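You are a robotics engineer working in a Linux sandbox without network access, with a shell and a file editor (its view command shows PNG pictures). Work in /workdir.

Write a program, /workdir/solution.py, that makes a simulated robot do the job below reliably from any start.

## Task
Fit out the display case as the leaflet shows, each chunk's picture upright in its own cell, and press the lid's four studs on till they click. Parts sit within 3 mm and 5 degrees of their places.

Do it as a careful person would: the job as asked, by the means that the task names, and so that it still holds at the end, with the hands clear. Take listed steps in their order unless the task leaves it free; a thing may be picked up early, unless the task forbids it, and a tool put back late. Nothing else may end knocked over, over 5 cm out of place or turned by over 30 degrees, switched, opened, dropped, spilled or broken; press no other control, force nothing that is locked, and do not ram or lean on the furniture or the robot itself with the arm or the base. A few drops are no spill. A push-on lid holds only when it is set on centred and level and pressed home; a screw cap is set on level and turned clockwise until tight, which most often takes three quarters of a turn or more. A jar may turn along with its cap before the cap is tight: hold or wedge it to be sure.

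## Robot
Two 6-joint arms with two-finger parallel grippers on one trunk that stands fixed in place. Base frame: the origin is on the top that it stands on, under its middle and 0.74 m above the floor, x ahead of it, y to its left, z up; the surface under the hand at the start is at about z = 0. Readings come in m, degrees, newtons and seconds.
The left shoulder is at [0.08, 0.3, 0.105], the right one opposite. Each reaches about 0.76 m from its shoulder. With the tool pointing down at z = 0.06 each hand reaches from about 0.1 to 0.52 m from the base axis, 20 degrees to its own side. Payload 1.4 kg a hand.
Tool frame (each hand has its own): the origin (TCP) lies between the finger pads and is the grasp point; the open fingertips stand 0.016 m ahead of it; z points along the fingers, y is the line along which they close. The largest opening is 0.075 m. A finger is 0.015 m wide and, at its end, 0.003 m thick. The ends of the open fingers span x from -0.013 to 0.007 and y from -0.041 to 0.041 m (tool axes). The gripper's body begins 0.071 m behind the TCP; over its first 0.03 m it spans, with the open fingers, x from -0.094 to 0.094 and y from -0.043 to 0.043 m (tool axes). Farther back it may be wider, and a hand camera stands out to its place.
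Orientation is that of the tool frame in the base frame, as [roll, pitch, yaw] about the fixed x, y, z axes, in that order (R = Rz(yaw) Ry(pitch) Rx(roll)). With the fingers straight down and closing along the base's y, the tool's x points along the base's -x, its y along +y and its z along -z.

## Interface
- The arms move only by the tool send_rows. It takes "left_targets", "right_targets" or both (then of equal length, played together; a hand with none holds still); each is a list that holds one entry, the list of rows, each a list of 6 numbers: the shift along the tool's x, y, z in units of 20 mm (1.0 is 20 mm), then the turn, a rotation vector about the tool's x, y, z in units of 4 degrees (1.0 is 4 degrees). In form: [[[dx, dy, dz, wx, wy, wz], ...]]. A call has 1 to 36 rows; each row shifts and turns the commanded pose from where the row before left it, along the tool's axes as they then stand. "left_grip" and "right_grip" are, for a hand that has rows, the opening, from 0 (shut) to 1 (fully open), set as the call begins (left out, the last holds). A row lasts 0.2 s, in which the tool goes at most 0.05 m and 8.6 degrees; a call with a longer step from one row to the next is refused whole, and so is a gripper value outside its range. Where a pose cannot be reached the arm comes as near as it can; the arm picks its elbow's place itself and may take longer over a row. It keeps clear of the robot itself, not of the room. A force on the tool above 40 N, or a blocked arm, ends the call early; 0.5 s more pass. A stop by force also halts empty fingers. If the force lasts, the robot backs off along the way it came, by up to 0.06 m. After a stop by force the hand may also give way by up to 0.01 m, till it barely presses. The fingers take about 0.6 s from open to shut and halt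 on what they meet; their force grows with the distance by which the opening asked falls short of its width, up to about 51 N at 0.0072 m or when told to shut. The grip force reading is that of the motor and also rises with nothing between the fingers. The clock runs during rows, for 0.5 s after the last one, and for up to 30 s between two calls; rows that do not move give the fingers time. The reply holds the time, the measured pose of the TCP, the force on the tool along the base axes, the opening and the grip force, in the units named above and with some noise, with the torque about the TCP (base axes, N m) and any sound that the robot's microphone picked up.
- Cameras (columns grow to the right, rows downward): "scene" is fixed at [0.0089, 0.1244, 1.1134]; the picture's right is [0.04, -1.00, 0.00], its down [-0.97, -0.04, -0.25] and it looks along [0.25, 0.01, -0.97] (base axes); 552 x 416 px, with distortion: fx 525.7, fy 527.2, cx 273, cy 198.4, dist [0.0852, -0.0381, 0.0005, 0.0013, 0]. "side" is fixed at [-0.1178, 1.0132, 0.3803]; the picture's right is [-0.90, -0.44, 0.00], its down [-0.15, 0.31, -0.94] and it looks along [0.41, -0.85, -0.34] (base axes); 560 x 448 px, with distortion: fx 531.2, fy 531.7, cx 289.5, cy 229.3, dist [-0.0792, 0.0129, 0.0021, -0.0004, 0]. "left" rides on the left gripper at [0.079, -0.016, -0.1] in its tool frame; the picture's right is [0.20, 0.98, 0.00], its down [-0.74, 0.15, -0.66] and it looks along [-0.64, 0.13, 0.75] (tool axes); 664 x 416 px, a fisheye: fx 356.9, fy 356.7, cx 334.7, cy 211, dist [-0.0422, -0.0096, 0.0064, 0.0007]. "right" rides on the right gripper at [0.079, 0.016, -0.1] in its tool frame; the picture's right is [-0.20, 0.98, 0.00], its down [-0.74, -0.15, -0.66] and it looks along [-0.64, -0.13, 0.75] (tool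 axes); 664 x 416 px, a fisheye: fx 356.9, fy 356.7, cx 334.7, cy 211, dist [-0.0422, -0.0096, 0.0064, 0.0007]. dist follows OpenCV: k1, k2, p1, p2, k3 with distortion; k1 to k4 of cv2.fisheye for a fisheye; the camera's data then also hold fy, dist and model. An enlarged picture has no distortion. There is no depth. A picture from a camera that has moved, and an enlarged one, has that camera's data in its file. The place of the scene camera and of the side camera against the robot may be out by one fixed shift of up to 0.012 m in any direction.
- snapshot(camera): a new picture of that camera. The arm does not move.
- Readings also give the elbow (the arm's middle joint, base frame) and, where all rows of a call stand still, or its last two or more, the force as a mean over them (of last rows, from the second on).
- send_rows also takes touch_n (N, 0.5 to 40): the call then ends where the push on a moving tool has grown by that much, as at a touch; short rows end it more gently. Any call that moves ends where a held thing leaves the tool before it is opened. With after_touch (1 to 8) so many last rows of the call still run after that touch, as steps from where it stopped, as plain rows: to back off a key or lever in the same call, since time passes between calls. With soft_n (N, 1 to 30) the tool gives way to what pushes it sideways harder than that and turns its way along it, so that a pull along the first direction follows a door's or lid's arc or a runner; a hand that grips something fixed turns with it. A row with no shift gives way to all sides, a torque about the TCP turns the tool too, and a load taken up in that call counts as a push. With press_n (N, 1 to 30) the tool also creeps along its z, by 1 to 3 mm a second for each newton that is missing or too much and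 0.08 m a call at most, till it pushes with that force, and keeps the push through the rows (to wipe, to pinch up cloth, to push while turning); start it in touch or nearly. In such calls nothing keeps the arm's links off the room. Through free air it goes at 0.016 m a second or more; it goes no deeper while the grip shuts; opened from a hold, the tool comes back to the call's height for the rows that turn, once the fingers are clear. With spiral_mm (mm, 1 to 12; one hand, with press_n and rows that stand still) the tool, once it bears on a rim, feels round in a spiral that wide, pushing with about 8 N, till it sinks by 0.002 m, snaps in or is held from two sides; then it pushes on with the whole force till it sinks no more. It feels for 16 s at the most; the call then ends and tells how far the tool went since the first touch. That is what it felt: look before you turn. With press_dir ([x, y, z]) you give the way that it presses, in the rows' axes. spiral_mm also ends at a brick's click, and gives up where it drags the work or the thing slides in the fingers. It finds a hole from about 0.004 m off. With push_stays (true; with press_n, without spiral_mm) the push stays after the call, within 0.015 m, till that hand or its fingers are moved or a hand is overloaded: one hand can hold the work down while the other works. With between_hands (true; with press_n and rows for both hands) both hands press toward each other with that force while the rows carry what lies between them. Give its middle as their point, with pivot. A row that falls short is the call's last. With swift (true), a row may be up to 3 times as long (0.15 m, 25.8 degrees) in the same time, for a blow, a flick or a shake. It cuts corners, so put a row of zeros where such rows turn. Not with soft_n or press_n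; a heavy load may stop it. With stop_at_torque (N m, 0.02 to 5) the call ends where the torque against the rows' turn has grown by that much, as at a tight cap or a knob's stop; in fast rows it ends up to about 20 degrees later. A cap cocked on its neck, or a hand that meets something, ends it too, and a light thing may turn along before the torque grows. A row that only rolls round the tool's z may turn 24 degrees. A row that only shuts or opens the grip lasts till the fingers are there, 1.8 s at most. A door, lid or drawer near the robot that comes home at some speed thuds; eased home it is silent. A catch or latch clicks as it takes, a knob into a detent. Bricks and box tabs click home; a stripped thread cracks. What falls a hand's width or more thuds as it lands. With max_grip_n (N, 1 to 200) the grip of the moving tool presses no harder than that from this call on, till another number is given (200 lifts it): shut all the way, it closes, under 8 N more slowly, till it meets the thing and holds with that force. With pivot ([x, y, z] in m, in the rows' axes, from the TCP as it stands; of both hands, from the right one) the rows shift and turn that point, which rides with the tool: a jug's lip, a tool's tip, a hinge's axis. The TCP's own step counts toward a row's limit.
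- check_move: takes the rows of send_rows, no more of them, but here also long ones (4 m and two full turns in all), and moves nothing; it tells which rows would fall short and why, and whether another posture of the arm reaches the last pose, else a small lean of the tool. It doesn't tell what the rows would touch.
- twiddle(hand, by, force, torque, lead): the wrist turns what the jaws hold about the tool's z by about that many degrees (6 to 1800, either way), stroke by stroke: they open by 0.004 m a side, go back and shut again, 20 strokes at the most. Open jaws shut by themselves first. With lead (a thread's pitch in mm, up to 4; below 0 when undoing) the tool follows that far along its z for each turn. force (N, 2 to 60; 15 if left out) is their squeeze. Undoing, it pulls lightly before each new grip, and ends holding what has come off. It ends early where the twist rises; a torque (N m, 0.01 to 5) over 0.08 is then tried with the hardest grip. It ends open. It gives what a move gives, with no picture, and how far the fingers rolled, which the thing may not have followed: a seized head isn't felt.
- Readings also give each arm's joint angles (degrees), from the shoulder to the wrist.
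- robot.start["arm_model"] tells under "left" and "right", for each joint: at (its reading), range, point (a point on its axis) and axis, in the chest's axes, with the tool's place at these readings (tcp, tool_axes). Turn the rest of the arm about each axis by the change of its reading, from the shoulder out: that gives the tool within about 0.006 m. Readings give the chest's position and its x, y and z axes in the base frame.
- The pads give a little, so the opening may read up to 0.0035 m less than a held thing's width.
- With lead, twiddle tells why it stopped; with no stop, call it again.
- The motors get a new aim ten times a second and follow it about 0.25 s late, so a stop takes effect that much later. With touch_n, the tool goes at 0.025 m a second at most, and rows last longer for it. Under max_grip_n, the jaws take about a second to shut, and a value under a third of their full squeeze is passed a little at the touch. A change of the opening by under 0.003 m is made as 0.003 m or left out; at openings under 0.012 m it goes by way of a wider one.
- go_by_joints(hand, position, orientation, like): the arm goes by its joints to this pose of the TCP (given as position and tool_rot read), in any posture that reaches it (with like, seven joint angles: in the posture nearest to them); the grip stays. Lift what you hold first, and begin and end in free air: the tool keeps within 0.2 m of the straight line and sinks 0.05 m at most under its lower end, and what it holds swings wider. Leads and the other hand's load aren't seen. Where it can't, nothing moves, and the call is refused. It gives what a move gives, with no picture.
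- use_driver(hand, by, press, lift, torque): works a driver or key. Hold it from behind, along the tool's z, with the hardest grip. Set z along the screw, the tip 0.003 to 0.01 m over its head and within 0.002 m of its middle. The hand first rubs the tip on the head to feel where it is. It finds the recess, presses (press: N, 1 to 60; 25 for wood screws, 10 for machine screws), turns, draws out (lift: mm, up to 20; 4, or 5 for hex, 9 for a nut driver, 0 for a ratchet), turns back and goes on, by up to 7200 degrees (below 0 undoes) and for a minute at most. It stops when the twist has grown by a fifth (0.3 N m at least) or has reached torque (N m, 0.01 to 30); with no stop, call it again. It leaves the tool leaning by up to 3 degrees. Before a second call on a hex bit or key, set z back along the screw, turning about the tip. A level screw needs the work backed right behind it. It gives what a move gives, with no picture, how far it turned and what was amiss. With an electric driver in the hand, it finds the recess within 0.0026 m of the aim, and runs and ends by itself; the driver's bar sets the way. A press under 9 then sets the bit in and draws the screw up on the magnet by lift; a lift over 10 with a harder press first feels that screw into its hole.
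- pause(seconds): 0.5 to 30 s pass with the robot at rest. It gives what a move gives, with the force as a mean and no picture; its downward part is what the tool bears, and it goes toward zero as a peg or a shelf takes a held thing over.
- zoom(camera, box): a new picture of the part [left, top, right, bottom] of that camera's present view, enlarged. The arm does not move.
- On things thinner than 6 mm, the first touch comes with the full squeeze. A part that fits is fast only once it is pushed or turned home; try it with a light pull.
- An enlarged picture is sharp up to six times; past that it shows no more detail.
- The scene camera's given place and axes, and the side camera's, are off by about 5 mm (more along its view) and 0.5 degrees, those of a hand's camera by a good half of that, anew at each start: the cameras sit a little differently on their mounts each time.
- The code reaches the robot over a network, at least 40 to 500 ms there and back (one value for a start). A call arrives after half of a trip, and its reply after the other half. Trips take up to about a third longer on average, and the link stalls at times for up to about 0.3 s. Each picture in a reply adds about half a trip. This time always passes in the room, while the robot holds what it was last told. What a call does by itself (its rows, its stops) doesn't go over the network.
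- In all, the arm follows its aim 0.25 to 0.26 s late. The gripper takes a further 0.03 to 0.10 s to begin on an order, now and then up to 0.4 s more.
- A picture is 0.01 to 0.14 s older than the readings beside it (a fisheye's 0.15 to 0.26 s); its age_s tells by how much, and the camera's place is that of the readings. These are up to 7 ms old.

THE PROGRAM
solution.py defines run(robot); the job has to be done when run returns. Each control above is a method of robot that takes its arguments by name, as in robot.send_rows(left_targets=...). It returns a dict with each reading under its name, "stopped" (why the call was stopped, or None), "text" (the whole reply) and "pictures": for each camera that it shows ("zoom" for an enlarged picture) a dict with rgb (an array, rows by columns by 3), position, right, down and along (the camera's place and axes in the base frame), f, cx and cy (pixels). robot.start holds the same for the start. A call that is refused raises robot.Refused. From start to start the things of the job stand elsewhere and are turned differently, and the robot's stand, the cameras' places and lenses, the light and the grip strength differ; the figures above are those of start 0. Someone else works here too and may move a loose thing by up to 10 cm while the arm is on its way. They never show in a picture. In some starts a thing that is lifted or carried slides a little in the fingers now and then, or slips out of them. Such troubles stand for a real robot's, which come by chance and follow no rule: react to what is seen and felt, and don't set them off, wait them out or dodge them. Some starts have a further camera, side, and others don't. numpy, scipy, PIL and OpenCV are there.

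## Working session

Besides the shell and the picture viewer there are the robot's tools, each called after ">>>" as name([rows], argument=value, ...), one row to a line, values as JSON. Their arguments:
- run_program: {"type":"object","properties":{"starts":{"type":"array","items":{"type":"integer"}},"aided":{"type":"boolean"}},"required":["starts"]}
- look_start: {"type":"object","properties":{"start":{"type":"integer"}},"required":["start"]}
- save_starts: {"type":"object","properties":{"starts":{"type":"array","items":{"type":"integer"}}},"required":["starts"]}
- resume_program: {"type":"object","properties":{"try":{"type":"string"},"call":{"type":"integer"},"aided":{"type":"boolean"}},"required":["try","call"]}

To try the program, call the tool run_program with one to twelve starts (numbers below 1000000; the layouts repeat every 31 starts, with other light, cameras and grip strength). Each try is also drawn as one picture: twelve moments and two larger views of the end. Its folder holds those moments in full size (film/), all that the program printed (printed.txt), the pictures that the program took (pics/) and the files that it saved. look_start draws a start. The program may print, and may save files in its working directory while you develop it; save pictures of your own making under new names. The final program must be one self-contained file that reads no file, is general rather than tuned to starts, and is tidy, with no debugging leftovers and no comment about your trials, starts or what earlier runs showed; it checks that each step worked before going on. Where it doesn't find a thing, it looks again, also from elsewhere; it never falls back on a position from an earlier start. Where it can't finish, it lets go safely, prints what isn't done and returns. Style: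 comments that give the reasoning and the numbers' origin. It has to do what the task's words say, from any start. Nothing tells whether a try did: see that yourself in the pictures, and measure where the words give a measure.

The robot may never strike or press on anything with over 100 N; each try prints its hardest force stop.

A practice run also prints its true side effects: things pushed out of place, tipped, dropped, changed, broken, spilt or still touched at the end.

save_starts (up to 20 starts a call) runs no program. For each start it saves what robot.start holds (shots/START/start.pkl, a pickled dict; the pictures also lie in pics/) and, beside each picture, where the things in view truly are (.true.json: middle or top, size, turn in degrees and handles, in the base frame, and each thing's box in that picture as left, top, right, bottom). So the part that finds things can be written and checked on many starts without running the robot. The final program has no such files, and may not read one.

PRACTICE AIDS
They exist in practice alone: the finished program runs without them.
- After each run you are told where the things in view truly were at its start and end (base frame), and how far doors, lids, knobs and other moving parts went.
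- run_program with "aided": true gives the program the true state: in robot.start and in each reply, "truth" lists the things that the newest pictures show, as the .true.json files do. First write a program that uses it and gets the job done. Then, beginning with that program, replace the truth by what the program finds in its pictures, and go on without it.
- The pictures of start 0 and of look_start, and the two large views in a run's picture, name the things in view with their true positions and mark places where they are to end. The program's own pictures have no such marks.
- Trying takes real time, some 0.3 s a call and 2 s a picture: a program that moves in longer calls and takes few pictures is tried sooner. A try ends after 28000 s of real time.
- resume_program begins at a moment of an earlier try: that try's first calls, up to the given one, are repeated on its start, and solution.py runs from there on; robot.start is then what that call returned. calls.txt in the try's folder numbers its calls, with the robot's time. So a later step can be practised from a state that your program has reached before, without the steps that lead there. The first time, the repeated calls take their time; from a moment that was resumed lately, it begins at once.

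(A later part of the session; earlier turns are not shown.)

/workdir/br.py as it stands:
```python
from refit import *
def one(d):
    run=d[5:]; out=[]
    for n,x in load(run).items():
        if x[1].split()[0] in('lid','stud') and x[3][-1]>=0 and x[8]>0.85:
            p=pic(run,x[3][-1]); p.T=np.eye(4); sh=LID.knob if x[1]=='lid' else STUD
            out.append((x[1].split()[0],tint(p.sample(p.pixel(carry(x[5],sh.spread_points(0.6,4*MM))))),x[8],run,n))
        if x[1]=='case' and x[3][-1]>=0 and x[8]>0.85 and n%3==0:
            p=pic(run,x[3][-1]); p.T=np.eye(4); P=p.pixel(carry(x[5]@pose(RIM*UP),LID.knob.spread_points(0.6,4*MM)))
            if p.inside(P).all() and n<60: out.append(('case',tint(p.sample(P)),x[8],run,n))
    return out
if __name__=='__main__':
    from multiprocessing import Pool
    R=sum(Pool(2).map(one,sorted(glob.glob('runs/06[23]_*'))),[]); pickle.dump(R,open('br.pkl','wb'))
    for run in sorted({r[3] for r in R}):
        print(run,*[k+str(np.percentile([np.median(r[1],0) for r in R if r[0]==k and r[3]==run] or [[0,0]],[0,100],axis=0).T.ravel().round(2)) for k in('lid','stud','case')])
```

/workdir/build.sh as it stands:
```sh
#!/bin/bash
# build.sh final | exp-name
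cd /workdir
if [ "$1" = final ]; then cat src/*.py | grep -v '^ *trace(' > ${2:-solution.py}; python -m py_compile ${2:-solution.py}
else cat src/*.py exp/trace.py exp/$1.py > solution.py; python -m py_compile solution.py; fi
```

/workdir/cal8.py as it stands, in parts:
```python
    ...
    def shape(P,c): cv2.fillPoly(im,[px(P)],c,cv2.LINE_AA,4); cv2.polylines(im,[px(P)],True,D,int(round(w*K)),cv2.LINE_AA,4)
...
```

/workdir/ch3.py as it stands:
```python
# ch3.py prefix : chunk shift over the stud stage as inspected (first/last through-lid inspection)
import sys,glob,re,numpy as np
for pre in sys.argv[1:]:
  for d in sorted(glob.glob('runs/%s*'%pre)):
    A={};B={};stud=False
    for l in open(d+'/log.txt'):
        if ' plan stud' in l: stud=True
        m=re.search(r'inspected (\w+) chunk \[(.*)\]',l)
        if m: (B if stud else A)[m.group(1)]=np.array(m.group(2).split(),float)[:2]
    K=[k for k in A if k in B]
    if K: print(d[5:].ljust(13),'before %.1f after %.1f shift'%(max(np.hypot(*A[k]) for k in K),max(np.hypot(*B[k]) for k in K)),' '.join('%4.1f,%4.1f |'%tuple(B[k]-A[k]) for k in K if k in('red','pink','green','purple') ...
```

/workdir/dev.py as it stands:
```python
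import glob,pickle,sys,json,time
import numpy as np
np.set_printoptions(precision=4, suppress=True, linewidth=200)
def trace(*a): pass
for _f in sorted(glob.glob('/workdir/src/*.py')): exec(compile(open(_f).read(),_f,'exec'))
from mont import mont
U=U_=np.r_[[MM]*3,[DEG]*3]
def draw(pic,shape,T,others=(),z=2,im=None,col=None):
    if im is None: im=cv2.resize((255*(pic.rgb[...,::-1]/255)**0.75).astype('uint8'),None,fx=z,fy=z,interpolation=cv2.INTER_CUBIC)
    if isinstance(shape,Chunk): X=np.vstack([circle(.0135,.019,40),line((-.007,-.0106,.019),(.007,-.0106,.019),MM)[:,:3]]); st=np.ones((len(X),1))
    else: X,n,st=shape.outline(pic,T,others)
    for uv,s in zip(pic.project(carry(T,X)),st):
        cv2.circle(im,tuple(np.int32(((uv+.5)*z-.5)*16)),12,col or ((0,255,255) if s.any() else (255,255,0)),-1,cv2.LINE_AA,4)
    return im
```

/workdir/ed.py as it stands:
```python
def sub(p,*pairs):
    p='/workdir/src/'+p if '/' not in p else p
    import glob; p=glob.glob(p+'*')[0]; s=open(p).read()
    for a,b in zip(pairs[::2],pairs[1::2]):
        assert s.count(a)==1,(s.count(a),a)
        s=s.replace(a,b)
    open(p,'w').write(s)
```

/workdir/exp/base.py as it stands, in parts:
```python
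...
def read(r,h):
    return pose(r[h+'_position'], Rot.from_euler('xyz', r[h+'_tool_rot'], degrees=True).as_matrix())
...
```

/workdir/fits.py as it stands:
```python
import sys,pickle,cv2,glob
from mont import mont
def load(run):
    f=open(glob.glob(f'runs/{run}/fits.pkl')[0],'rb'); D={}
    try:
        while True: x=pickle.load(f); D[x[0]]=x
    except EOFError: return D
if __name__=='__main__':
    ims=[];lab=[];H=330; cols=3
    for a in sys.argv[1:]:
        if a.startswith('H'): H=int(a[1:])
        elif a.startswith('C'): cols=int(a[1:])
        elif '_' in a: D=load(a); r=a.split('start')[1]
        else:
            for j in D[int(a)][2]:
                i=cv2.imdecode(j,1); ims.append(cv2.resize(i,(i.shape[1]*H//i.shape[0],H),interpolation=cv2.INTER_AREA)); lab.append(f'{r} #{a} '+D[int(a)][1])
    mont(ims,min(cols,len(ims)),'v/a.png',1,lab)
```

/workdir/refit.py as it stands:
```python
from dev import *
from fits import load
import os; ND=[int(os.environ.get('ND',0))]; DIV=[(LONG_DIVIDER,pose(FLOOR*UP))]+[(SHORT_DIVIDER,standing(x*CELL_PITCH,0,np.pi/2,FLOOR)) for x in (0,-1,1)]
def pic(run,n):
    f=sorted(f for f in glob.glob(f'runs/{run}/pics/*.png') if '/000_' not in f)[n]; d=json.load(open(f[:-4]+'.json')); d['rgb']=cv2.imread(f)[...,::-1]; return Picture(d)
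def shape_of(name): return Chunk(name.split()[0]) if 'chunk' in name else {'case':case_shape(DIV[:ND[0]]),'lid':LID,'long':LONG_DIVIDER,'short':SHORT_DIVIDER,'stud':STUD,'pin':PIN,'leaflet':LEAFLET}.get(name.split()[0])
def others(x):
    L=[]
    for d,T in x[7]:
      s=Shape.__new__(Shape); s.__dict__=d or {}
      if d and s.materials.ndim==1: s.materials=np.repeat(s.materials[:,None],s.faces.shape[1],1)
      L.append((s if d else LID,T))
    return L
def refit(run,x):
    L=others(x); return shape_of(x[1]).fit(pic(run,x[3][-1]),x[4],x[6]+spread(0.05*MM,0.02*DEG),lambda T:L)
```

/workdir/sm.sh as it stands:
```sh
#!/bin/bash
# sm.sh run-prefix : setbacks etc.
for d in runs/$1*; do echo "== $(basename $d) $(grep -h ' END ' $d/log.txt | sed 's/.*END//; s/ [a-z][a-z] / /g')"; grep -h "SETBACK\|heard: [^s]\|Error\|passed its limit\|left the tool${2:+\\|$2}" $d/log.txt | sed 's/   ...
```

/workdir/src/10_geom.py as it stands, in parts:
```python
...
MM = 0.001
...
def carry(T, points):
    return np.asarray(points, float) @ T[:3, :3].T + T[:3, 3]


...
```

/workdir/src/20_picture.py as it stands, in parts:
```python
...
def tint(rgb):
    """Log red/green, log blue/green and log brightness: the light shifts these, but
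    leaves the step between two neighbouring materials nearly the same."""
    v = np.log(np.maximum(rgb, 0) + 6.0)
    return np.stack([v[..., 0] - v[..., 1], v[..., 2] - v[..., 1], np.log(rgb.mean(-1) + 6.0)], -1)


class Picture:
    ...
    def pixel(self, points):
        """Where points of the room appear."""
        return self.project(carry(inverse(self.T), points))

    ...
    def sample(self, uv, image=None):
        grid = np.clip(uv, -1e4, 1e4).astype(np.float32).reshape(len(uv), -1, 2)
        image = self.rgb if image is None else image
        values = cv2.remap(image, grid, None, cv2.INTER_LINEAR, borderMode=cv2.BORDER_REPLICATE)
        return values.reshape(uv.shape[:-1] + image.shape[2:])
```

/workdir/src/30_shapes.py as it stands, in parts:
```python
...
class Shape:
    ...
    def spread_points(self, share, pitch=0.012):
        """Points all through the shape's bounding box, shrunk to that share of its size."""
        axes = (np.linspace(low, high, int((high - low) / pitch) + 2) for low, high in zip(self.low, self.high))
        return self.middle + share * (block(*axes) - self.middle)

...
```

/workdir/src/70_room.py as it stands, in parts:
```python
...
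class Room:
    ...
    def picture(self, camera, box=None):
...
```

```bash
cd /workdir && export OMP_NUM_THREADS=1 PYTHONPATH=.:$PYTHONPATH && ls runs/062_start122/pics | awk -F_ '{print length($1)}' | sort | uniq -c; python - <<'E'
from ed import sub
sub('45','''def brass_like(tints):
    return np.clip((-0.38 - tints[..., 1]) / 0.25, 0, 1) * (np.abs(tints[..., 0] - 0.15) < 0.35)''',
'''def brass_like(tints, reddest=0.5):
    return np.clip((-0.38 - tints[..., 1]) / 0.25, 0, 1) * (tints[..., 0] > -0.2) * (tints[..., 0] < reddest)''')
sub('80','''    return brass_like(tint(picture.sample(picture.pixel(carry(T, shape.spread_points(0.6, 4 * MM)))))).mean() > 0.2''',
'''    tints = tint(picture.sample(picture.pixel(carry(T, shape.spread_points(0.6, 4 * MM)))))
    return brass_like(tints, reddest=0.65).mean() > 0.2         # from close by, its shaded side looks redder''')
E
sed -i "s/if '\/000_' not in f)\[n\]/if '\/000_' not in f and 1)[n]/" refit.py; python - <<'E'
s=open('/workdir/refit.py').read()
s=s.replace("sorted(f for f in glob.glob(f'runs/{run}/pics/*.png') if '/000_' not in f and 1)[n]","sorted((f for f in glob.glob(f'runs/{run}/pics/*.png') if '/000_' not in f),key=lambda f:int(os.path.basename(f).split('_')[0]))[n]")
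open('/workdir/refit.py','w').write(s)
E
sed -i "s/runs\/06\[23\]_\*/runs\/062_start122/" br.py; python br.py; ./build.sh e5
```

```text
    720 3
     32 4
062_start122 lid[ 0.22  0.37 -1.34 -1.13  3.39  4.33] stud[ 0.28  0.33 -1.21 -1.08  3.51  4.29] case[0. 0. 0. 0.]
```

>>> run_program(starts=[117,122,137,138,139,140,141,142,143,144,145,146], aided=true)

```text
start 117: the program ran to its end; ended at 1095 s after 553 calls; force stops 0; side effects: none; picture: runs/064_start117/film.png
truly, at the start (base frame, m): display case middle [0.333, -0.023, 0.024], turned 99.0 degrees; long divider middle [0.371, 0.352, 0.019], turned -88.0 degrees; short divider middle [0.275, 0.349, 0.019], turned -88.0 degrees; short divider middle [0.307, 0.35, 0.019], turned -88.0 degrees; short divider middle [0.339, 0.351, 0.019], turned -88.0 degrees; red painted chunk middle [0.49, -0.141, 0.01], turned 46.0 degrees; yellow painted chunk middle [0.376, -0.223, 0.01], turned 151.0 degrees; blue painted chunk middle [0.318, -0.421, 0.01], turned -19.0 degrees; pink painted chunk middle [0.176, -0.061, 0.01], turned 156.0 degrees; green painted chunk middle [0.17, -0.219, 0.01], turned 119.0 degrees; black painted chunk middle [0.261, -0.528, 0.01], turned 112.0 degrees; orange painted chunk middle [0.391, -0.565, 0.01], turned -131.0 degrees; purple painted chunk middle [0.211, -0.384, 0.01], turned -154.0 degrees; clear lid middle [0.509, -0.366, 0.012], turned 84.0 degrees; press stud middle [0.084, 0.091, 0.008], turned 161.0 degrees; press stud middle [0.255, 0.228, 0.008], turned -10.0 degrees
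truly, at the end (base frame, m): display case middle [0.332, -0.023, 0.024], turned 99.0 degrees; long divider middle [0.333, -0.023, 0.022], turned -81.0 degrees; short divider middle [0.322, 0.044, 0.022], turned 9.0 degrees; short divider middle [0.343, -0.09, 0.022], turned -171.0 degrees; short divider middle [0.333, -0.023, 0.022], turned 9.0 degrees; red painted chunk middle [0.318, -0.131, 0.018], turned 99.0 degrees; yellow painted chunk middle [0.306, -0.062, 0.018], turned 100.0 degrees; blue painted chunk middle [0.296, 0.005, 0.018], turned 99.0 degrees; pink painted chunk middle [0.286, 0.074, 0.018], turned 99.0 degrees; green painted chunk middle [0.379, -0.119, 0.018], turned 99.0 degrees; black painted chunk middle [0.367, -0.052, 0.018], turned 100.0 degrees; orange painted chunk middle [0.358, 0.016, 0.018], turned 98.0 degrees; purple painted chunk middle [0.348, 0.083, 0.018], turned 99.0 degrees; clear lid middle [0.332, -0.023, 0.048], turned -81.0 degrees; press stud middle [0.29, -0.171, 0.048], turned -101.0 degrees; press stud middle [0.246, 0.104, 0.048], turned 89.0 degrees
Not fitted: red chunk

start 122: the program ran to its end; ended at 1237 s after 579 calls; force stops 0; side effects: none; picture: runs/064_start122/film.png
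truly, at the start (base frame, m): display case middle [0.351, 0.208, 0.024], turned -87.0 degrees; long divider middle [0.425, 0.555, 0.019], turned -95.0 degrees; short divider middle [0.329, 0.564, 0.019], turned -95.0 degrees; short divider middle [0.361, 0.561, 0.019], turned -95.0 degrees; short divider middle [0.393, 0.558, 0.019], turned -95.0 degrees; red painted chunk middle [0.451, -0.232, 0.01], turned 151.0 degrees; yellow painted chunk middle [0.215, 0.075, 0.01], turned -155.0 degrees; blue painted chunk middle [0.167, -0.106, 0.01], turned -9.0 degrees; pink painted chunk middle [0.475, 0.151, 0.01], turned 6.0 degrees; green painted chunk middle [0.148, -0.176, 0.01], turned -111.0 degrees; black painted chunk middle [0.205, -0.291, 0.01], turned -19.0 degrees; orange painted chunk middle [0.298, -0.275, 0.01], turned 60.0 degrees; purple painted chunk middle [0.328, -0.077, 0.01], turned -139.0 degrees; clear lid middle [0.556, -0.083, 0.012], turned -10.0 degrees; press stud middle [0.365, 0.444, 0.008], turned 167.0 degrees; press stud middle [0.245, 0.332, 0.008], turned -23.0 degrees
truly, at the end (base frame, m): display case middle [0.349, 0.207, 0.024], turned -88.0 degrees; long divider middle [0.349, 0.207, 0.022], turned 92.0 degrees; short divider middle [0.352, 0.14, 0.022], turned -178.0 degrees; short divider middle [0.347, 0.275, 0.022], turned -178.0 degrees; short divider middle [0.349, 0.207, 0.022], turned -178.0 degrees; red painted chunk middle [0.377, 0.311, 0.018], turned -88.0 degrees; yellow painted chunk middle [0.379, 0.243, 0.018], turned -88.0 degrees; blue painted chunk middle [0.382, 0.176, 0.018], turned -88.0 degrees; pink painted chunk middle [0.387, 0.108, 0.018], turned -88.0 degrees; green painted chunk middle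 [0.315, 0.309, 0.018], turned -88.0 degrees; black painted chunk middle [0.317, 0.241, 0.018], turned -87.0 degrees; orange painted chunk middle [0.321, 0.171, 0.018], turned -86.0 degrees; purple painted chunk middle [0.324, 0.104, 0.018], turned -87.0 degrees; clear lid middle [0.349, 0.208, 0.048], turned 92.0 degrees; press stud middle [0.279, 0.344, 0.048], turned 155.0 degrees; press stud middle [0.409, 0.349, 0.048], turned 143.0 degrees
Not fitted: pink chunk

start 137: the program ran to its end; ended at 1143 s after 564 calls; force stops 0; side effects: none; picture: runs/064_start137/film.png
truly, at the start (base frame, m): display case middle [0.343, 0.207, 0.024], turned -88.0 degrees; long divider middle [0.369, 0.514, 0.019], turned -101.0 degrees; short divider middle [0.275, 0.532, 0.019], turned -101.0 degrees; short divider middle [0.306, 0.526, 0.019], turned -101.0 degrees; short divider middle [0.337, 0.52, 0.019], turned -101.0 degrees; red painted chunk middle [0.151, -0.252, 0.01], turned -113.0 degrees; yellow painted chunk middle [0.221, 0.032, 0.01], turned -150.0 degrees; blue painted chunk middle [0.401, -0.007, 0.01], turned 36.0 degrees; pink painted chunk middle [0.323, -0.002, 0.01], turned -105.0 degrees; green painted chunk middle [0.302, -0.293, 0.01], turned 9.0 degrees; black painted chunk middle [0.455, 0.058, 0.01], turned -8.0 degrees; orange painted chunk middle [0.219, -0.197, 0.01], turned 34.0 degrees; purple painted chunk middle [0.16, 0.217, 0.01], turned 88.0 degrees; clear lid middle [0.485, -0.135, 0.012], turned -3.0 degrees; press stud middle [0.486, 0.375, 0.008], turned 109.0 degrees; press stud middle [0.452, 0.282, 0.008], turned 49.0 degrees
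truly, at the end (base frame, m): display case middle [0.342, 0.208, 0.024], turned -88.0 degrees; long divider middle [0.342, 0.208, 0.022], turned -88.0 degrees; short divider middle [0.344, 0.14, 0.022], turned -178.0 degrees; short divider middle [0.34, 0.276, 0.022], turned -178.0 degrees; short divider middle [0.342, 0.208, 0.022], turned -178.0 degrees; red painted chunk middle [0.371, 0.31, 0.018], turned -89.0 degrees; yellow painted chunk middle [0.371, 0.242, 0.018], turned -88.0 degrees; blue painted chunk middle [0.374, 0.175, 0.018], turned -88.0 degrees; pink painted chunk middle [0.376, 0.108, 0.018], turned -88.0 degrees; green painted chunk middle [0.307, 0.309, 0.018], turned -89.0 degrees; black painted chunk middle [0.31, 0.242, 0.018], turned -89.0 degrees; orange painted chunk middle [0.311, 0.173, 0.018], turned -88.0 degrees; purple painted chunk middle [0.313, 0.105, 0.018], turned -88.0 degrees; clear lid middle [0.341, 0.208, 0.048], turned 92.0 degrees; press stud middle [0.412, 0.071, 0.048], turned 8.0 degrees; press stud middle [0.403, 0.349, 0.048], turned 51.0 degrees
The display case is fitted out and its studs have clicked.

start 138: the program ran to its end; ended at 1109 s after 572 calls; force stops 0; side effects: none; picture: runs/064_start138/film.png
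truly, at the start (base frame, m): display case middle [0.272, 0.114, 0.024], turned -171.0 degrees; long divider middle [0.344, 0.558, 0.019], turned -100.0 degrees; short divider middle [0.249, 0.575, 0.019], turned -100.0 degrees; short divider middle [0.281, 0.569, 0.019], turned -100.0 degrees; short divider middle [0.312, 0.564, 0.019], turned -100.0 degrees; red painted chunk middle [0.116, -0.187, 0.01], turned 157.0 degrees; yellow painted chunk middle [0.325, -0.289, 0.01], turned -47.0 degrees; blue painted chunk middle [0.288, -0.071, 0.01], turned 102.0 degrees; pink painted chunk middle [0.182, -0.135, 0.01], turned 158.0 degrees; green painted chunk middle [0.153, -0.283, 0.01], turned -39.0 degrees; black painted chunk middle [0.277, -0.126, 0.01], turned -93.0 degrees; orange painted chunk middle [0.204, -0.044, 0.01], turned 148.0 degrees; purple painted chunk middle [0.259, 0.29, 0.01], turned -89.0 degrees; clear lid middle [0.546, -0.145, 0.012], turned 155.0 degrees; press stud middle [0.325, 0.315, 0.008], turned -9.0 degrees; press stud middle [0.425, 0.266, 0.008], turned -1.0 degrees
truly, at the end (base frame, m): display case middle [0.272, 0.115, 0.024], turned -172.0 degrees; long divider middle [0.273, 0.115, 0.022], turned -172.0 degrees; short divider middle [0.205, 0.106, 0.022], turned 98.0 degrees; short divider middle [0.34, 0.125, 0.022], turned 98.0 degrees; short divider middle [0.272, 0.115, 0.022], turned 98.0 degrees; red painted chunk middle [0.378, 0.099, 0.018], turned -172.0 degrees; yellow painted chunk middle [0.31, 0.089, 0.018], turned -171.0 degrees; blue painted chunk middle [0.242, 0.08, 0.018], turned -171.0 degrees; pink painted chunk middle [0.176, 0.069, 0.018], turned -171.0 degrees; green painted chunk middle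 [0.369, 0.161, 0.018], turned -172.0 degrees; black painted chunk middle [0.301, 0.151, 0.018], turned -171.0 degrees; orange painted chunk middle [0.235, 0.141, 0.018], turned -172.0 degrees; purple painted chunk middle [0.168, 0.131, 0.018], turned -172.0 degrees; clear lid middle [0.272, 0.115, 0.048], turned -172.0 degrees; press stud middle [0.419, 0.071, 0.048], turned -76.0 degrees; press stud middle [0.125, 0.159, 0.048], turned 112.0 degrees
The display case is fitted out and its studs have clicked.

start 139: the program ran to its end; ended at 1059 s after 549 calls; force stops 0; side effects: none; picture: runs/064_start139/film.png
truly, at the start (base frame, m): display case middle [0.34, 0.2, 0.024], turned -90.0 degrees; long divider middle [0.45, 0.526, 0.019], turned -101.0 degrees; short divider middle [0.356, 0.545, 0.019], turned -101.0 degrees; short divider middle [0.387, 0.539, 0.019], turned -101.0 degrees; short divider middle [0.419, 0.533, 0.019], turned -101.0 degrees; red painted chunk middle [0.315, -0.134, 0.01], turned 93.0 degrees; yellow painted chunk middle [0.334, -0.36, 0.01], turned -108.0 degrees; blue painted chunk middle [0.12, 0.083, 0.01], turned -125.0 degrees; pink painted chunk middle [0.459, 0.124, 0.01], turned 147.0 degrees; green painted chunk middle [0.274, -0.287, 0.01], turned 130.0 degrees; black painted chunk middle [0.099, 0.159, 0.01], turned -60.0 degrees; orange painted chunk middle [0.308, -0.016, 0.01], turned -162.0 degrees; purple painted chunk middle [0.464, 0.222, 0.01], turned 122.0 degrees; clear lid middle [0.529, -0.13, 0.012], turned -29.0 degrees; press stud middle [0.248, 0.653, 0.008], turned 52.0 degrees; press stud middle [0.456, 0.325, 0.008], turned 77.0 degrees
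truly, at the end (base frame, m): display case middle [0.339, 0.199, 0.024], turned -90.0 degrees; long divider middle [0.339, 0.199, 0.022], turned 90.0 degrees; short divider middle [0.339, 0.131, 0.022], turned -180.0 degrees; short divider middle [0.339, 0.267, 0.022], turned -180.0 degrees; short divider middle [0.339, 0.199, 0.022], turned -180.0 degrees; red painted chunk middle [0.37, 0.3, 0.018], turned -90.0 degrees; yellow painted chunk middle [0.368, 0.234, 0.018], turned -89.0 degrees; blue painted chunk middle [0.37, 0.165, 0.018], turned -90.0 degrees; pink painted chunk middle [0.37, 0.098, 0.018], turned -89.0 degrees; green painted chunk middle [0.308, 0.3, 0.018], turned -90.0 degrees; black painted chunk middle [0.308, 0.233, 0.018], turned -90.0 degrees; orange painted chunk middle [0.309, 0.164, 0.018], turned -89.0 degrees; purple painted chunk middle [0.308, 0.097, 0.018], turned -89.0 degrees; clear lid middle [0.338, 0.2, 0.048], turned 90.0 degrees; press stud middle [0.404, 0.338, 0.048], turned 126.0 degrees; press stud middle [0.404, 0.06, 0.048], turned 76.0 degrees
The display case is fitted out and its studs have clicked.

start 140: the program ran to its end; ended at 1317 s after 682 calls; force stops 0; side effects: none; picture: runs/064_start140/film.png
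truly, at the start (base frame, m): display case middle [0.266, -0.027, 0.024], turned -179.0 degrees; long divider middle [0.376, 0.216, 0.019], turned -91.0 degrees; short divider middle [0.28, 0.217, 0.019], turned -91.0 degrees; short divider middle [0.312, 0.216, 0.019], turned -91.0 degrees; short divider middle [0.344, 0.216, 0.019], turned -91.0 degrees; red painted chunk middle [0.38, -0.613, 0.01], turned -104.0 degrees; yellow painted chunk middle [0.288, -0.147, 0.01], turned 125.0 degrees; blue painted chunk middle [0.17, -0.274, 0.01], turned 176.0 degrees; pink painted chunk middle [0.166, -0.185, 0.01], turned 72.0 degrees; green painted chunk middle [0.368, -0.265, 0.01], turned -38.0 degrees; black painted chunk middle [0.296, -0.262, 0.01], turned 158.0 degrees; orange painted chunk middle [0.355, -0.48, 0.01], turned 33.0 degrees; purple painted chunk middle [0.465, -0.177, 0.01], turned -52.0 degrees; clear lid middle [0.572, -0.546, 0.012], turned 70.0 degrees; press stud middle [0.222, 0.323, 0.008], turned -2.0 degrees; press stud middle [0.429, 0.207, 0.008], turned 154.0 degrees
truly, at the end (base frame, m): display case middle [0.266, -0.026, 0.024], turned -180.0 degrees; long divider middle [0.266, -0.026, 0.022], turned 0.0 degrees; short divider middle [0.198, -0.026, 0.022], turned -90.0 degrees; short divider middle [0.334, -0.026, 0.022], turned 90.0 degrees; short divider middle [0.266, -0.026, 0.022], turned -90.0 degrees; red painted chunk middle [0.369, -0.057, 0.018], turned -180.0 degrees; yellow painted chunk middle [0.3, -0.057, 0.018], turned -179.0 degrees; blue painted chunk middle [0.232, -0.059, 0.018], turned -179.0 degrees; pink painted chunk middle [0.164, -0.059, 0.018], turned -179.0 degrees; green painted chunk middle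 [0.369, 0.005, 0.018], turned -180.0 degrees; black painted chunk middle [0.3, 0.005, 0.018], turned -179.0 degrees; orange painted chunk middle [0.232, 0.005, 0.018], turned -180.0 degrees; purple painted chunk middle [0.165, 0.003, 0.018], turned -179.0 degrees; clear lid middle [0.266, -0.026, 0.048], turned -180.0 degrees; press stud middle [0.127, 0.038, 0.048], turned -16.0 degrees; press stud middle [0.128, -0.092, 0.048], turned 65.0 degrees
The display case is fitted out and its studs have clicked.

start 141: the program ran to its end; ended at 1027 s after 559 calls; force stops 0; side effects: none; picture: runs/064_start141/film.png
truly, at the start (base frame, m): display case middle [0.303, -0.155, 0.024], turned 91.0 degrees; long divider middle [0.318, 0.217, 0.019], turned -97.0 degrees; short divider middle [0.223, 0.228, 0.019], turned -97.0 degrees; short divider middle [0.255, 0.224, 0.019], turned -97.0 degrees; short divider middle [0.286, 0.221, 0.019], turned -97.0 degrees; red painted chunk middle [0.463, -0.284, 0.01], turned 102.0 degrees; yellow painted chunk middle [0.192, -0.359, 0.01], turned -16.0 degrees; blue painted chunk middle [0.129, -0.422, 0.01], turned 82.0 degrees; pink painted chunk middle [0.465, -0.138, 0.01], turned -113.0 degrees; green painted chunk middle [0.327, -0.501, 0.01], turned 129.0 degrees; black painted chunk middle [0.422, -0.529, 0.01], turned -104.0 degrees; orange painted chunk middle [0.393, -0.592, 0.01], turned -33.0 degrees; purple painted chunk middle [0.147, -0.222, 0.01], turned -172.0 degrees; clear lid middle [0.535, -0.403, 0.012], turned 2.0 degrees; press stud middle [0.453, -0.083, 0.008], turned -52.0 degrees; press stud middle [0.56, 0.331, 0.008], turned -92.0 degrees
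truly, at the end (base frame, m): display case middle [0.302, -0.154, 0.024], turned 91.0 degrees; long divider middle [0.302, -0.154, 0.022], turned -89.0 degrees; short divider middle [0.3, -0.086, 0.022], turned 1.0 degrees; short divider middle [0.303, -0.222, 0.022], turned -179.0 degrees; short divider middle [0.302, -0.154, 0.022], turned -179.0 degrees; red painted chunk middle [0.272, -0.256, 0.018], turned 91.0 degrees; yellow painted chunk middle [0.272, -0.188, 0.018], turned 91.0 degrees; blue painted chunk middle [0.269, -0.121, 0.018], turned 91.0 degrees; pink painted chunk middle [0.269, -0.053, 0.018], turned 92.0 degrees; green painted chunk middle [0.336, -0.255, 0.018], turned 91.0 degrees; black painted chunk middle [0.333, -0.187, 0.018], turned 91.0 degrees; orange painted chunk middle [0.331, -0.12, 0.018], turned 92.0 degrees; purple painted chunk middle [0.329, -0.052, 0.018], turned 91.0 degrees; clear lid middle [0.302, -0.154, 0.048], turned 91.0 degrees; press stud middle [0.37, -0.292, 0.048], turned -142.0 degrees; press stud middle [0.234, -0.017, 0.048], turned 179.0 degrees
The display case is fitted out and its studs have clicked.

start 142: the program ran to its end; ended at 1066 s after 514 calls; force stops 0; side effects: none; picture: runs/064_start142/film.png
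truly, at the start (base frame, m): display case middle [0.336, 0.169, 0.024], turned 91.0 degrees; long divider middle [0.483, 0.53, 0.019], turned -98.0 degrees; short divider middle [0.388, 0.544, 0.019], turned -98.0 degrees; short divider middle [0.42, 0.539, 0.019], turned -98.0 degrees; short divider middle [0.451, 0.535, 0.019], turned -98.0 degrees; red painted chunk middle [0.341, -0.033, 0.01], turned 11.0 degrees; yellow painted chunk middle [0.091, 0.099, 0.01], turned -111.0 degrees; blue painted chunk middle [0.183, -0.132, 0.01], turned 156.0 degrees; pink painted chunk middle [0.472, 0.3, 0.01], turned -165.0 degrees; green painted chunk middle [0.158, -0.268, 0.01], turned 157.0 degrees; black painted chunk middle [0.173, 0.081, 0.01], turned 136.0 degrees; orange painted chunk middle [0.127, -0.06, 0.01], turned -119.0 degrees; purple painted chunk middle [0.18, 0.209, 0.01], turned 114.0 degrees; clear lid middle [0.565, -0.148, 0.012], turned -15.0 degrees; press stud middle [0.354, 0.442, 0.008], turned 70.0 degrees; press stud middle [0.32, 0.521, 0.008], turned 106.0 degrees
truly, at the end (base frame, m): display case middle [0.336, 0.168, 0.024], turned 91.0 degrees; long divider middle [0.336, 0.168, 0.022], turned 91.0 degrees; short divider middle [0.335, 0.236, 0.022], turned -179.0 degrees; short divider middle [0.337, 0.1, 0.022], turned -179.0 degrees; short divider middle [0.336, 0.168, 0.022], turned -179.0 degrees; red painted chunk middle [0.307, 0.066, 0.018], turned 91.0 degrees; yellow painted chunk middle [0.307, 0.133, 0.018], turned 91.0 degrees; blue painted chunk middle [0.304, 0.203, 0.018], turned 90.0 degrees; pink painted chunk middle [0.304, 0.27, 0.018], turned 91.0 degrees; green painted chunk middle [0.37, 0.066, 0.018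], turned 91.0 degrees; black painted chunk middle [0.367, 0.136, 0.018], turned 92.0 degrees; orange painted chunk middle [0.367, 0.202, 0.018], turned 90.0 degrees; purple painted chunk middle [0.365, 0.271, 0.018], turned 91.0 degrees; clear lid middle [0.336, 0.169, 0.048], turned 91.0 degrees; press stud middle [0.269, 0.306, 0.048], turned 161.0 degrees; press stud middle [0.399, 0.308, 0.048], turned -162.0 degrees
The display case is fitted out and its studs have clicked.

start 143: the program ran to its end; ended at 1160 s after 546 calls; force stops 0; side effects: none; picture: runs/064_start143/film.png
truly, at the start (base frame, m): display case middle [0.287, 0.152, 0.024], turned -171.0 degrees; long divider middle [0.399, 0.464, 0.019], turned -84.0 degrees; short divider middle [0.303, 0.453, 0.019], turned -84.0 degrees; short divider middle [0.335, 0.457, 0.019], turned -84.0 degrees; short divider middle [0.367, 0.46, 0.019], turned -84.0 degrees; red painted chunk middle [0.249, -0.258, 0.01], turned -32.0 degrees; yellow painted chunk middle [0.387, -0.187, 0.01], turned -72.0 degrees; blue painted chunk middle [0.132, -0.238, 0.01], turned 20.0 degrees; pink painted chunk middle [0.323, -0.242, 0.01], turned 67.0 degrees; green painted chunk middle [0.265, -0.034, 0.01], turned 143.0 degrees; black painted chunk middle [0.111, -0.078, 0.01], turned 50.0 degrees; orange painted chunk middle [0.092, -0.158, 0.01], turned -141.0 degrees; purple painted chunk middle [0.343, -0.032, 0.01], turned 16.0 degrees; clear lid middle [0.581, -0.206, 0.012], turned 72.0 degrees; press stud middle [0.454, 0.336, 0.008], turned -80.0 degrees; press stud middle [0.45, 0.376, 0.008], turned -70.0 degrees
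truly, at the end (base frame, m): display case middle [0.287, 0.151, 0.024], turned -171.0 degrees; long divider middle [0.287, 0.151, 0.022], turned 9.0 degrees; short divider middle [0.22, 0.141, 0.022], turned 99.0 degrees; short divider middle [0.354, 0.162, 0.022], turned 99.0 degrees; short divider middle [0.287, 0.151, 0.022], turned 99.0 degrees; red painted chunk middle [0.392, 0.136, 0.018], turned -172.0 degrees; yellow painted chunk middle [0.327, 0.126, 0.018], turned -171.0 degrees; blue painted chunk middle [0.257, 0.116, 0.018], turned -171.0 degrees; pink painted chunk middle [0.191, 0.104, 0.018], turned -171.0 degrees; green painted chunk middle [0.382, 0.199, 0.018], turned -171.0 degrees; black painted chunk middle [0.316, 0.187, 0.018], turned -171.0 degrees; orange painted chunk middle [0.248, 0.178, 0.018], turned -171.0 degrees; purple painted chunk middle [0.182, 0.165, 0.018], turned -172.0 degrees; clear lid middle [0.287, 0.152, 0.048], turned -171.0 degrees; press stud middle [0.139, 0.194, 0.048], turned 170.0 degrees; press stud middle [0.16, 0.066, 0.048], turned -120.0 degrees
The display case is fitted out and its studs have clicked.

start 144: the program ran to its end; ended at 1019 s after 530 calls; force stops 0; side effects: none; picture: runs/064_start144/film.png
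truly, at the start (base frame, m): display case middle [0.166, 0.024, 0.024], turned 98.0 degrees; long divider middle [0.402, 0.313, 0.019], turned -99.0 degrees; short divider middle [0.308, 0.329, 0.019], turned -99.0 degrees; short divider middle [0.339, 0.323, 0.019], turned -99.0 degrees; short divider middle [0.371, 0.318, 0.019], turned -99.0 degrees; red painted chunk middle [0.162, -0.358, 0.01], turned -157.0 degrees; yellow painted chunk middle [0.239, -0.29, 0.01], turned -58.0 degrees; blue painted chunk middle [0.318, -0.154, 0.01], turned -105.0 degrees; pink painted chunk middle [0.182, -0.434, 0.01], turned -156.0 degrees; green painted chunk middle [0.406, -0.342, 0.01], turned 18.0 degrees; black painted chunk middle [0.234, -0.199, 0.01], turned -124.0 degrees; orange painted chunk middle [0.309, -0.22, 0.01], turned 63.0 degrees; purple painted chunk middle [0.355, -0.277, 0.01], turned 88.0 degrees; clear lid middle [0.58, -0.367, 0.012], turned -63.0 degrees; press stud middle [0.619, 0.312, 0.008], turned 104.0 degrees; press stud middle [0.343, 0.136, 0.008], turned 108.0 degrees
truly, at the end (base frame, m): display case middle [0.167, 0.024, 0.024], turned 98.0 degrees; long divider middle [0.167, 0.024, 0.022], turned -82.0 degrees; short divider middle [0.157, 0.091, 0.022], turned -172.0 degrees; short divider middle [0.177, -0.043, 0.022], turned -172.0 degrees; short divider middle [0.167, 0.024, 0.022], turned -172.0 degrees; red painted chunk middle [0.15, -0.082, 0.018], turned 98.0 degrees; yellow painted chunk middle [0.14, -0.014, 0.018], turned 99.0 degrees; blue painted chunk middle [0.13, 0.053, 0.018], turned 98.0 degrees; pink painted chunk middle [0.122, 0.121, 0.018], turned 99.0 degrees; green painted chunk middle [0.213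, -0.073, 0.018], turned 98.0 degrees; black painted chunk middle [0.202, -0.005, 0.018], turned 99.0 degrees; orange painted chunk middle [0.192, 0.062, 0.018], turned 98.0 degrees; purple painted chunk middle [0.182, 0.13, 0.018], turned 98.0 degrees; clear lid middle [0.167, 0.024, 0.048], turned 98.0 degrees; press stud middle [0.083, 0.152, 0.048], turned 142.0 degrees; press stud middle [0.211, 0.171, 0.048], turned -147.0 degrees
The display case is fitted out and its studs have clicked.

start 145: the program ran to its end; ended at 941 s after 501 calls; force stops 0; side effects: none; picture: runs/064_start145/film.png
truly, at the start (base frame, m): display case middle [0.35, 0.204, 0.024], turned -92.0 degrees; long divider middle [0.393, 0.543, 0.019], turned -88.0 degrees; short divider middle [0.297, 0.539, 0.019], turned -88.0 degrees; short divider middle [0.329, 0.54, 0.019], turned -88.0 degrees; short divider middle [0.361, 0.542, 0.019], turned -88.0 degrees; red painted chunk middle [0.172, -0.129, 0.01], turned -131.0 degrees; yellow painted chunk middle [0.142, 0.211, 0.01], turned -62.0 degrees; blue painted chunk middle [0.288, -0.194, 0.01], turned -143.0 degrees; pink painted chunk middle [0.105, 0.088, 0.01], turned -15.0 degrees; green painted chunk middle [0.455, 0.019, 0.01], turned 158.0 degrees; black painted chunk middle [0.358, -0.122, 0.01], turned -55.0 degrees; orange painted chunk middle [0.293, -0.019, 0.01], turned -67.0 degrees; purple painted chunk middle [0.231, 0.253, 0.01], turned -163.0 degrees; clear lid middle [0.528, -0.184, 0.012], turned -114.0 degrees; press stud middle [0.197, 0.352, 0.008], turned -89.0 degrees; press stud middle [0.457, 0.424, 0.008], turned 108.0 degrees
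truly, at the end (base frame, m): display case middle [0.349, 0.204, 0.024], turned -92.0 degrees; long divider middle [0.349, 0.204, 0.022], turned -92.0 degrees; short divider middle [0.346, 0.136, 0.022], turned 178.0 degrees; short divider middle [0.351, 0.272, 0.022], turned 178.0 degrees; short divider middle [0.349, 0.204, 0.022], turned 178.0 degrees; red painted chunk middle [0.385, 0.304, 0.018], turned -93.0 degrees; yellow painted chunk middle [0.381, 0.236, 0.018], turned -92.0 degrees; blue painted chunk middle [0.378, 0.169, 0.018], turned -92.0 degrees; pink painted chunk middle [0.375, 0.102, 0.018], turned -92.0 degrees; green painted chunk middle [0.321, 0.307, 0.018], turned -92.0 degrees; black painted chunk middle [0.32, 0.238, 0.018], turned -93.0 degrees; orange painted chunk middle [0.317, 0.171, 0.018], turned -92.0 degrees; purple painted chunk middle [0.313, 0.103, 0.018], turned -92.0 degrees; clear lid middle [0.348, 0.203, 0.048], turned 88.0 degrees; press stud middle [0.289, 0.345, 0.048], turned 179.0 degrees; press stud middle [0.419, 0.34, 0.048], turned 17.0 degrees
The display case is fitted out and its studs have clicked.

start 146: the program ran to its end; ended at 1077 s after 580 calls; force stops 0; side effects: none; picture: runs/064_start146/film.png
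truly, at the start (base frame, m): display case middle [0.233, -0.118, 0.024], turned 107.0 degrees; long divider middle [0.32, 0.235, 0.019], turned -90.0 degrees; short divider middle [0.224, 0.235, 0.019], turned -90.0 degrees; short divider middle [0.256, 0.235, 0.019], turned -90.0 degrees; short divider middle [0.288, 0.235, 0.019], turned -90.0 degrees; red painted chunk middle [0.319, -0.649, 0.01], turned -67.0 degrees; yellow painted chunk middle [0.169, -0.488, 0.01], turned 144.0 degrees; blue painted chunk middle [0.187, -0.642, 0.01], turned -128.0 degrees; pink painted chunk middle [0.3, -0.463, 0.01], turned 2.0 degrees; green painted chunk middle [0.52, -0.304, 0.01], turned -99.0 degrees; black painted chunk middle [0.403, -0.263, 0.01], turned -121.0 degrees; orange painted chunk middle [0.323, -0.4, 0.01], turned 0.0 degrees; purple painted chunk middle [0.407, -0.1, 0.01], turned -45.0 degrees; clear lid middle [0.506, -0.544, 0.012], turned 122.0 degrees; press stud middle [0.087, 0.103, 0.008], turned 179.0 degrees; press stud middle [0.577, 0.275, 0.008], turned -14.0 degrees
truly, at the end (base frame, m): display case middle [0.233, -0.119, 0.024], turned 107.0 degrees; long divider middle [0.233, -0.119, 0.022], turned -73.0 degrees; short divider middle [0.214, -0.053, 0.022], turned -163.0 degrees; short divider middle [0.253, -0.184, 0.022], turned -164.0 degrees; short divider middle [0.233, -0.119, 0.022], turned -163.0 degrees; red painted chunk middle [0.233, -0.226, 0.018], turned 107.0 degrees; yellow painted chunk middle [0.212, -0.16, 0.018], turned 107.0 degrees; blue painted chunk middle [0.194, -0.096, 0.018], turned 107.0 degrees; pink painted chunk middle [0.174, -0.031, 0.018], turned 107.0 degrees; green painted chunk middle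 [0.291, -0.206, 0.018], turned 106.0 degrees; black painted chunk middle [0.272, -0.142, 0.018], turned 106.0 degrees; orange painted chunk middle [0.252, -0.076, 0.018], turned 107.0 degrees; purple painted chunk middle [0.233, -0.012, 0.018], turned 107.0 degrees; clear lid middle [0.233, -0.12, 0.048], turned 107.0 degrees; press stud middle [0.256, 0.033, 0.048], turned 30.0 degrees; press stud middle [0.335, -0.233, 0.048], turned -90.0 degrees
The display case is fitted out and its studs have clicked.
```

```bash
cd /workdir && export OMP_NUM_THREADS=1 PYTHONPATH=.:$PYTHONPATH && ./sm.sh 064 && python ch3.py 064 && grep -h "inspected" runs/064_start117/log.txt | sed 's/  */ /g' | grep "red\|purple"; grep -h "LEFT red\|LEFT purple" runs/064_start117/log.txt;  grep -h "inspected" runs/064_start122/log.txt | sed 's/  */ /g' | grep "pink\|blue"; grep -h "LEFT pink\|LEFT blue" runs/064_start122/log.txt; grep JOLT runs/064_start117/log.txt | tail -3; grep JOLT runs/064_start122/log.txt | tail -4
```

```text
== 064_start117  2.5/0 0.9/1 0.7/0 1.2/0 0.4/0 1.0/1 0.9/-1 1.4/0
 459 147 SETBACK#1 the yellow chunk was not where it had been @ place fetch take_up take sight_part sight
== 064_start122  1.1/0 1.0/0 2.1/0 3.9/0 1.3/0 1.1/1 2.0/2 2.4/1
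 404 134 SETBACK#1 the red chunk was not where it had been @ place fetch take_up take sight_part sight
 867 400 l  the held thing left the tool
 867 400 SETBACK#2 the left arm was held up @ place fetch take_up take withdraw move follow
== 064_start137  1.9/-1 1.3/0 0.2/0 1.0/0 0.5/-1 1.1/-1 1.2/0 1.6/0
== 064_start138  0.8/0 0.0/1 0.8/1 1.3/1 1.1/0 0.7/1 1.0/0 1.4/0
 403 134 SETBACK#1 the left arm was held up @ place fetch take_up take move follow
== 064_start139  1.0/0 2.2/1 0.0/0 1.0/1 1.0/0 0.0/0 1.4/1 0.0/1
== 064_start140  1.0/0 0.0/1 2.0/1 2.0/1 1.0/0 0.0/1 0.0/0 2.2/1
 315 84 l  the held thing left the tool
 315 84 SETBACK#1 the left arm was held up @ place bring travel follow
 328 96 SETBACK#2 the short divider 2 was not where it had been @ place fetch take_up take sight_part sight expect
 361 116 SETBACK#6 the short divider 2 was not where it had been @ place fetch take_up take sight_part sight
 531 186 SETBACK#7 the red chunk was not where it had been @ place fetch take_up take sight_part sight expect
 615 234 SETBACK#8 the right arm was held up @ place fetch take_up take move follow
 927 417 r  the held thing left the tool
 927 417 SETBACK#9 the right arm was held up @ place fetch take_up put_down move follow
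1194 563 l  the held thing left the tool
1194 563 SETBACK#10 the left arm was held up @ place bring travel follow
== 064_start141  0.9/0 0.7/0 1.5/0 0.5/1 1.3/0 0.7/0 1.5/1 2.3/0
 509 204 SETBACK#1 the pink chunk was not where it had been @ place fetch take_up take sight_part sight
 668 304 SETBACK#2 the right arm was held up @ place fetch take_up take move follow
== 064_start142  0.6/0 1.5/0 1.6/-1 1.0/0 1.3/0 1.6/1 0.8/-1 0.5/0
== 064_start143  0.7/-1 1.6/0 1.6/0 0.4/0 1.7/0 0.3/0 1.8/0 0.9/-1
 399 133 l  the held thing left the tool
 399 133 SETBACK#1 the left arm was held up @ place fetch take_up take withdraw move follow
== 064_start144  0.8/0 1.0/1 1.6/0 0.3/1 1.1/0 0.6/1 1.0/0 1.6/0
 479 168 SETBACK#1 the blue chunk was not where it had been @ place fetch take_up take sight_part sight
 997 468 SETBACK#2 the stud 4 was not where it had been @ place fetch take_up take sight_part sight
== 064_start145  1.7/-1 0.9/0 0.8/0 1.7/0 0.6/0 1.3/-1 0.2/0 1.5/0
 721 321 r  the held thing left the tool
 721 321 SETBACK#1 the right arm was held up @ place fetch take_up take withdraw move follow
== 064_start146  0.4/0 1.4/0 0.7/0 0.7/0 2.1/-1 0.7/-1 1.6/0 0.4/0
 436 161 SETBACK#1 the red chunk was not where it had been @ place fetch take_up take sight_part sight expect
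064_start117  before 2.2 after 3.1 shift -0.9,-0.3 |  0.3,-0.4 | -0.5,-0.3 |  0.0,-0.3 | max 0.9
064_start122  before 2.0 after 2.7 shift -0.4, 0.1 | -0.0, 0.9 | -0.2,-0.2 | -0.1, 1.6 | max 1.6
064_start137  before 1.9 after 1.7 shift -0.1, 0.2 |  0.3, 0.1 | -0.1,-0.1 |  0.2, 0.2 | max 0.3
064_start138  before 1.5 after 1.4 shift -0.1,-0.3 |  0.3,-0.4 | -0.3, 0.3 | -0.0,-0.1 | max 0.5
064_start139  before 1.5 after 1.5 shift  0.0, 0.0 |  0.3, 0.1 | -0.3,-0.1 |  0.2, 0.0 | max 0.3
064_start140  before 1.6 after 1.5 shift  0.2, 0.0 | -0.1,-0.2 |  0.4, 0.3 | -0.2, 0.3 | max 0.9
064_start141  before 1.2 after 1.1 shift  0.0, 0.3 |  0.1,-0.1 | -0.3, 0.0 | -0.1,-0.1 | max 0.4
064_start142  before 1.6 after 1.7 shift -0.1, 0.3 | -0.0,-1.0 | -0.7, 0.4 |  0.3,-0.4 | max 1.0
064_start143  before 1.9 after 1.9 shift  0.0,-0.1 |  0.3, 0.2 | -0.6, 0.1 |  0.5, 0.4 | max 0.7
064_start144  before 1.2 after 2.1 shift  1.1, 0.0 | -0.6,-1.0 |  0.9,-0.0 |  0.4, 0.0 | max 1.2
064_start145  before 1.8 after 1.6 shift  0.6,-0.0 |  0.4, 0.0 | -0.7,-0.1 | -0.2, 0.3 | max 1.1
064_start146  before 1.5 after 1.3 shift -0.4,-0.4 |  0.5,-0.1 | -0.1,-0.7 |  0.5,-0.4 | max 0.8
 795 347 inspected red chunk [-2.23 0.01 0. 0. -0. 0.49]
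 796 347 inspected purple chunk [ 0.66 -0.62 -0.01 0. -0. 0.8 ]
 851 375 inspected red chunk [-2.18 -0.12 -0. 0. -0. 0.86]
 851 375 inspected purple chunk [ 1.04 -0.73 -0.01 0. -0. 0.65]
1185 537 inspected red chunk [-3.04 -0.4 0. 0. -0. 0.9 ]
1186 537 inspected purple chunk [ 1.06 -1.07 -0.01 0. -0. 0.59]
 414 139 LEFT red chunk [-1.7  0.2 -0.   0.  -0.   0.3] max 1.8 TRUE [-1.3  0.6 10.5] yaw 0 tilt 0
 792 345 LEFT purple chunk [ 0.7 -0.6 -0.   0.  -0.   0.3] max 0.8 TRUE [ 0.5  0.6 10.5] yaw 0 tilt 0
 829 375 inspected blue chunk [-1.25 -0.76 -0. -0. 0. -0.57]
 829 375 inspected pink chunk [-1.09 1.51 0. 0. -0. 0.33]
 939 439 inspected blue chunk [-1.47 -0.86 -0. -0. 0. -0.66]
 939 439 inspected pink chunk [-1.44 1.36 0. -0. -0. 0. ]
1220 568 inspected blue chunk [-1.65 0.09 -0. -0. 0. -0.34]
1220 568 inspected pink chunk [-1.46 2.27 0. -0. -0. -0.04]
 548 217 LEFT blue chunk [-1.3 -0.6 -0.  -0.   0.  -0.5] max 1.4 TRUE [-1.4 -0.7 10.5] yaw -1 tilt 0
 603 246 LEFT pink chunk [-0.7  1.6  0.   0.  -0.   0.5] max 1.8 TRUE [-1.1  1.8 10.5] yaw 0 tilt 0
 575 214 JOLT {lon[-1,0],sho-1[-1,0],sho+0[-1,0],yel[0,1],blu[-1,0],pin[-1,1]}
1165 528 JOLT {dis[-1,0],lon[1,0],sho+0[1,0],red[0,-1],yel[-1,0],pin[1,0],gre[1,0],pur[1,0],st-+[0,-1],st++[-1,0]}
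1115 521 JOLT {dis[-1,-1],lon[-1,-1],sho+1[-1,0],sho-1[0,-1],sho+0[-1,-1],yel[0,-1],blu[0,-1],pin[-1,-1],bla[-1,0],cle[-1,0],st-+[0,-1]}
```

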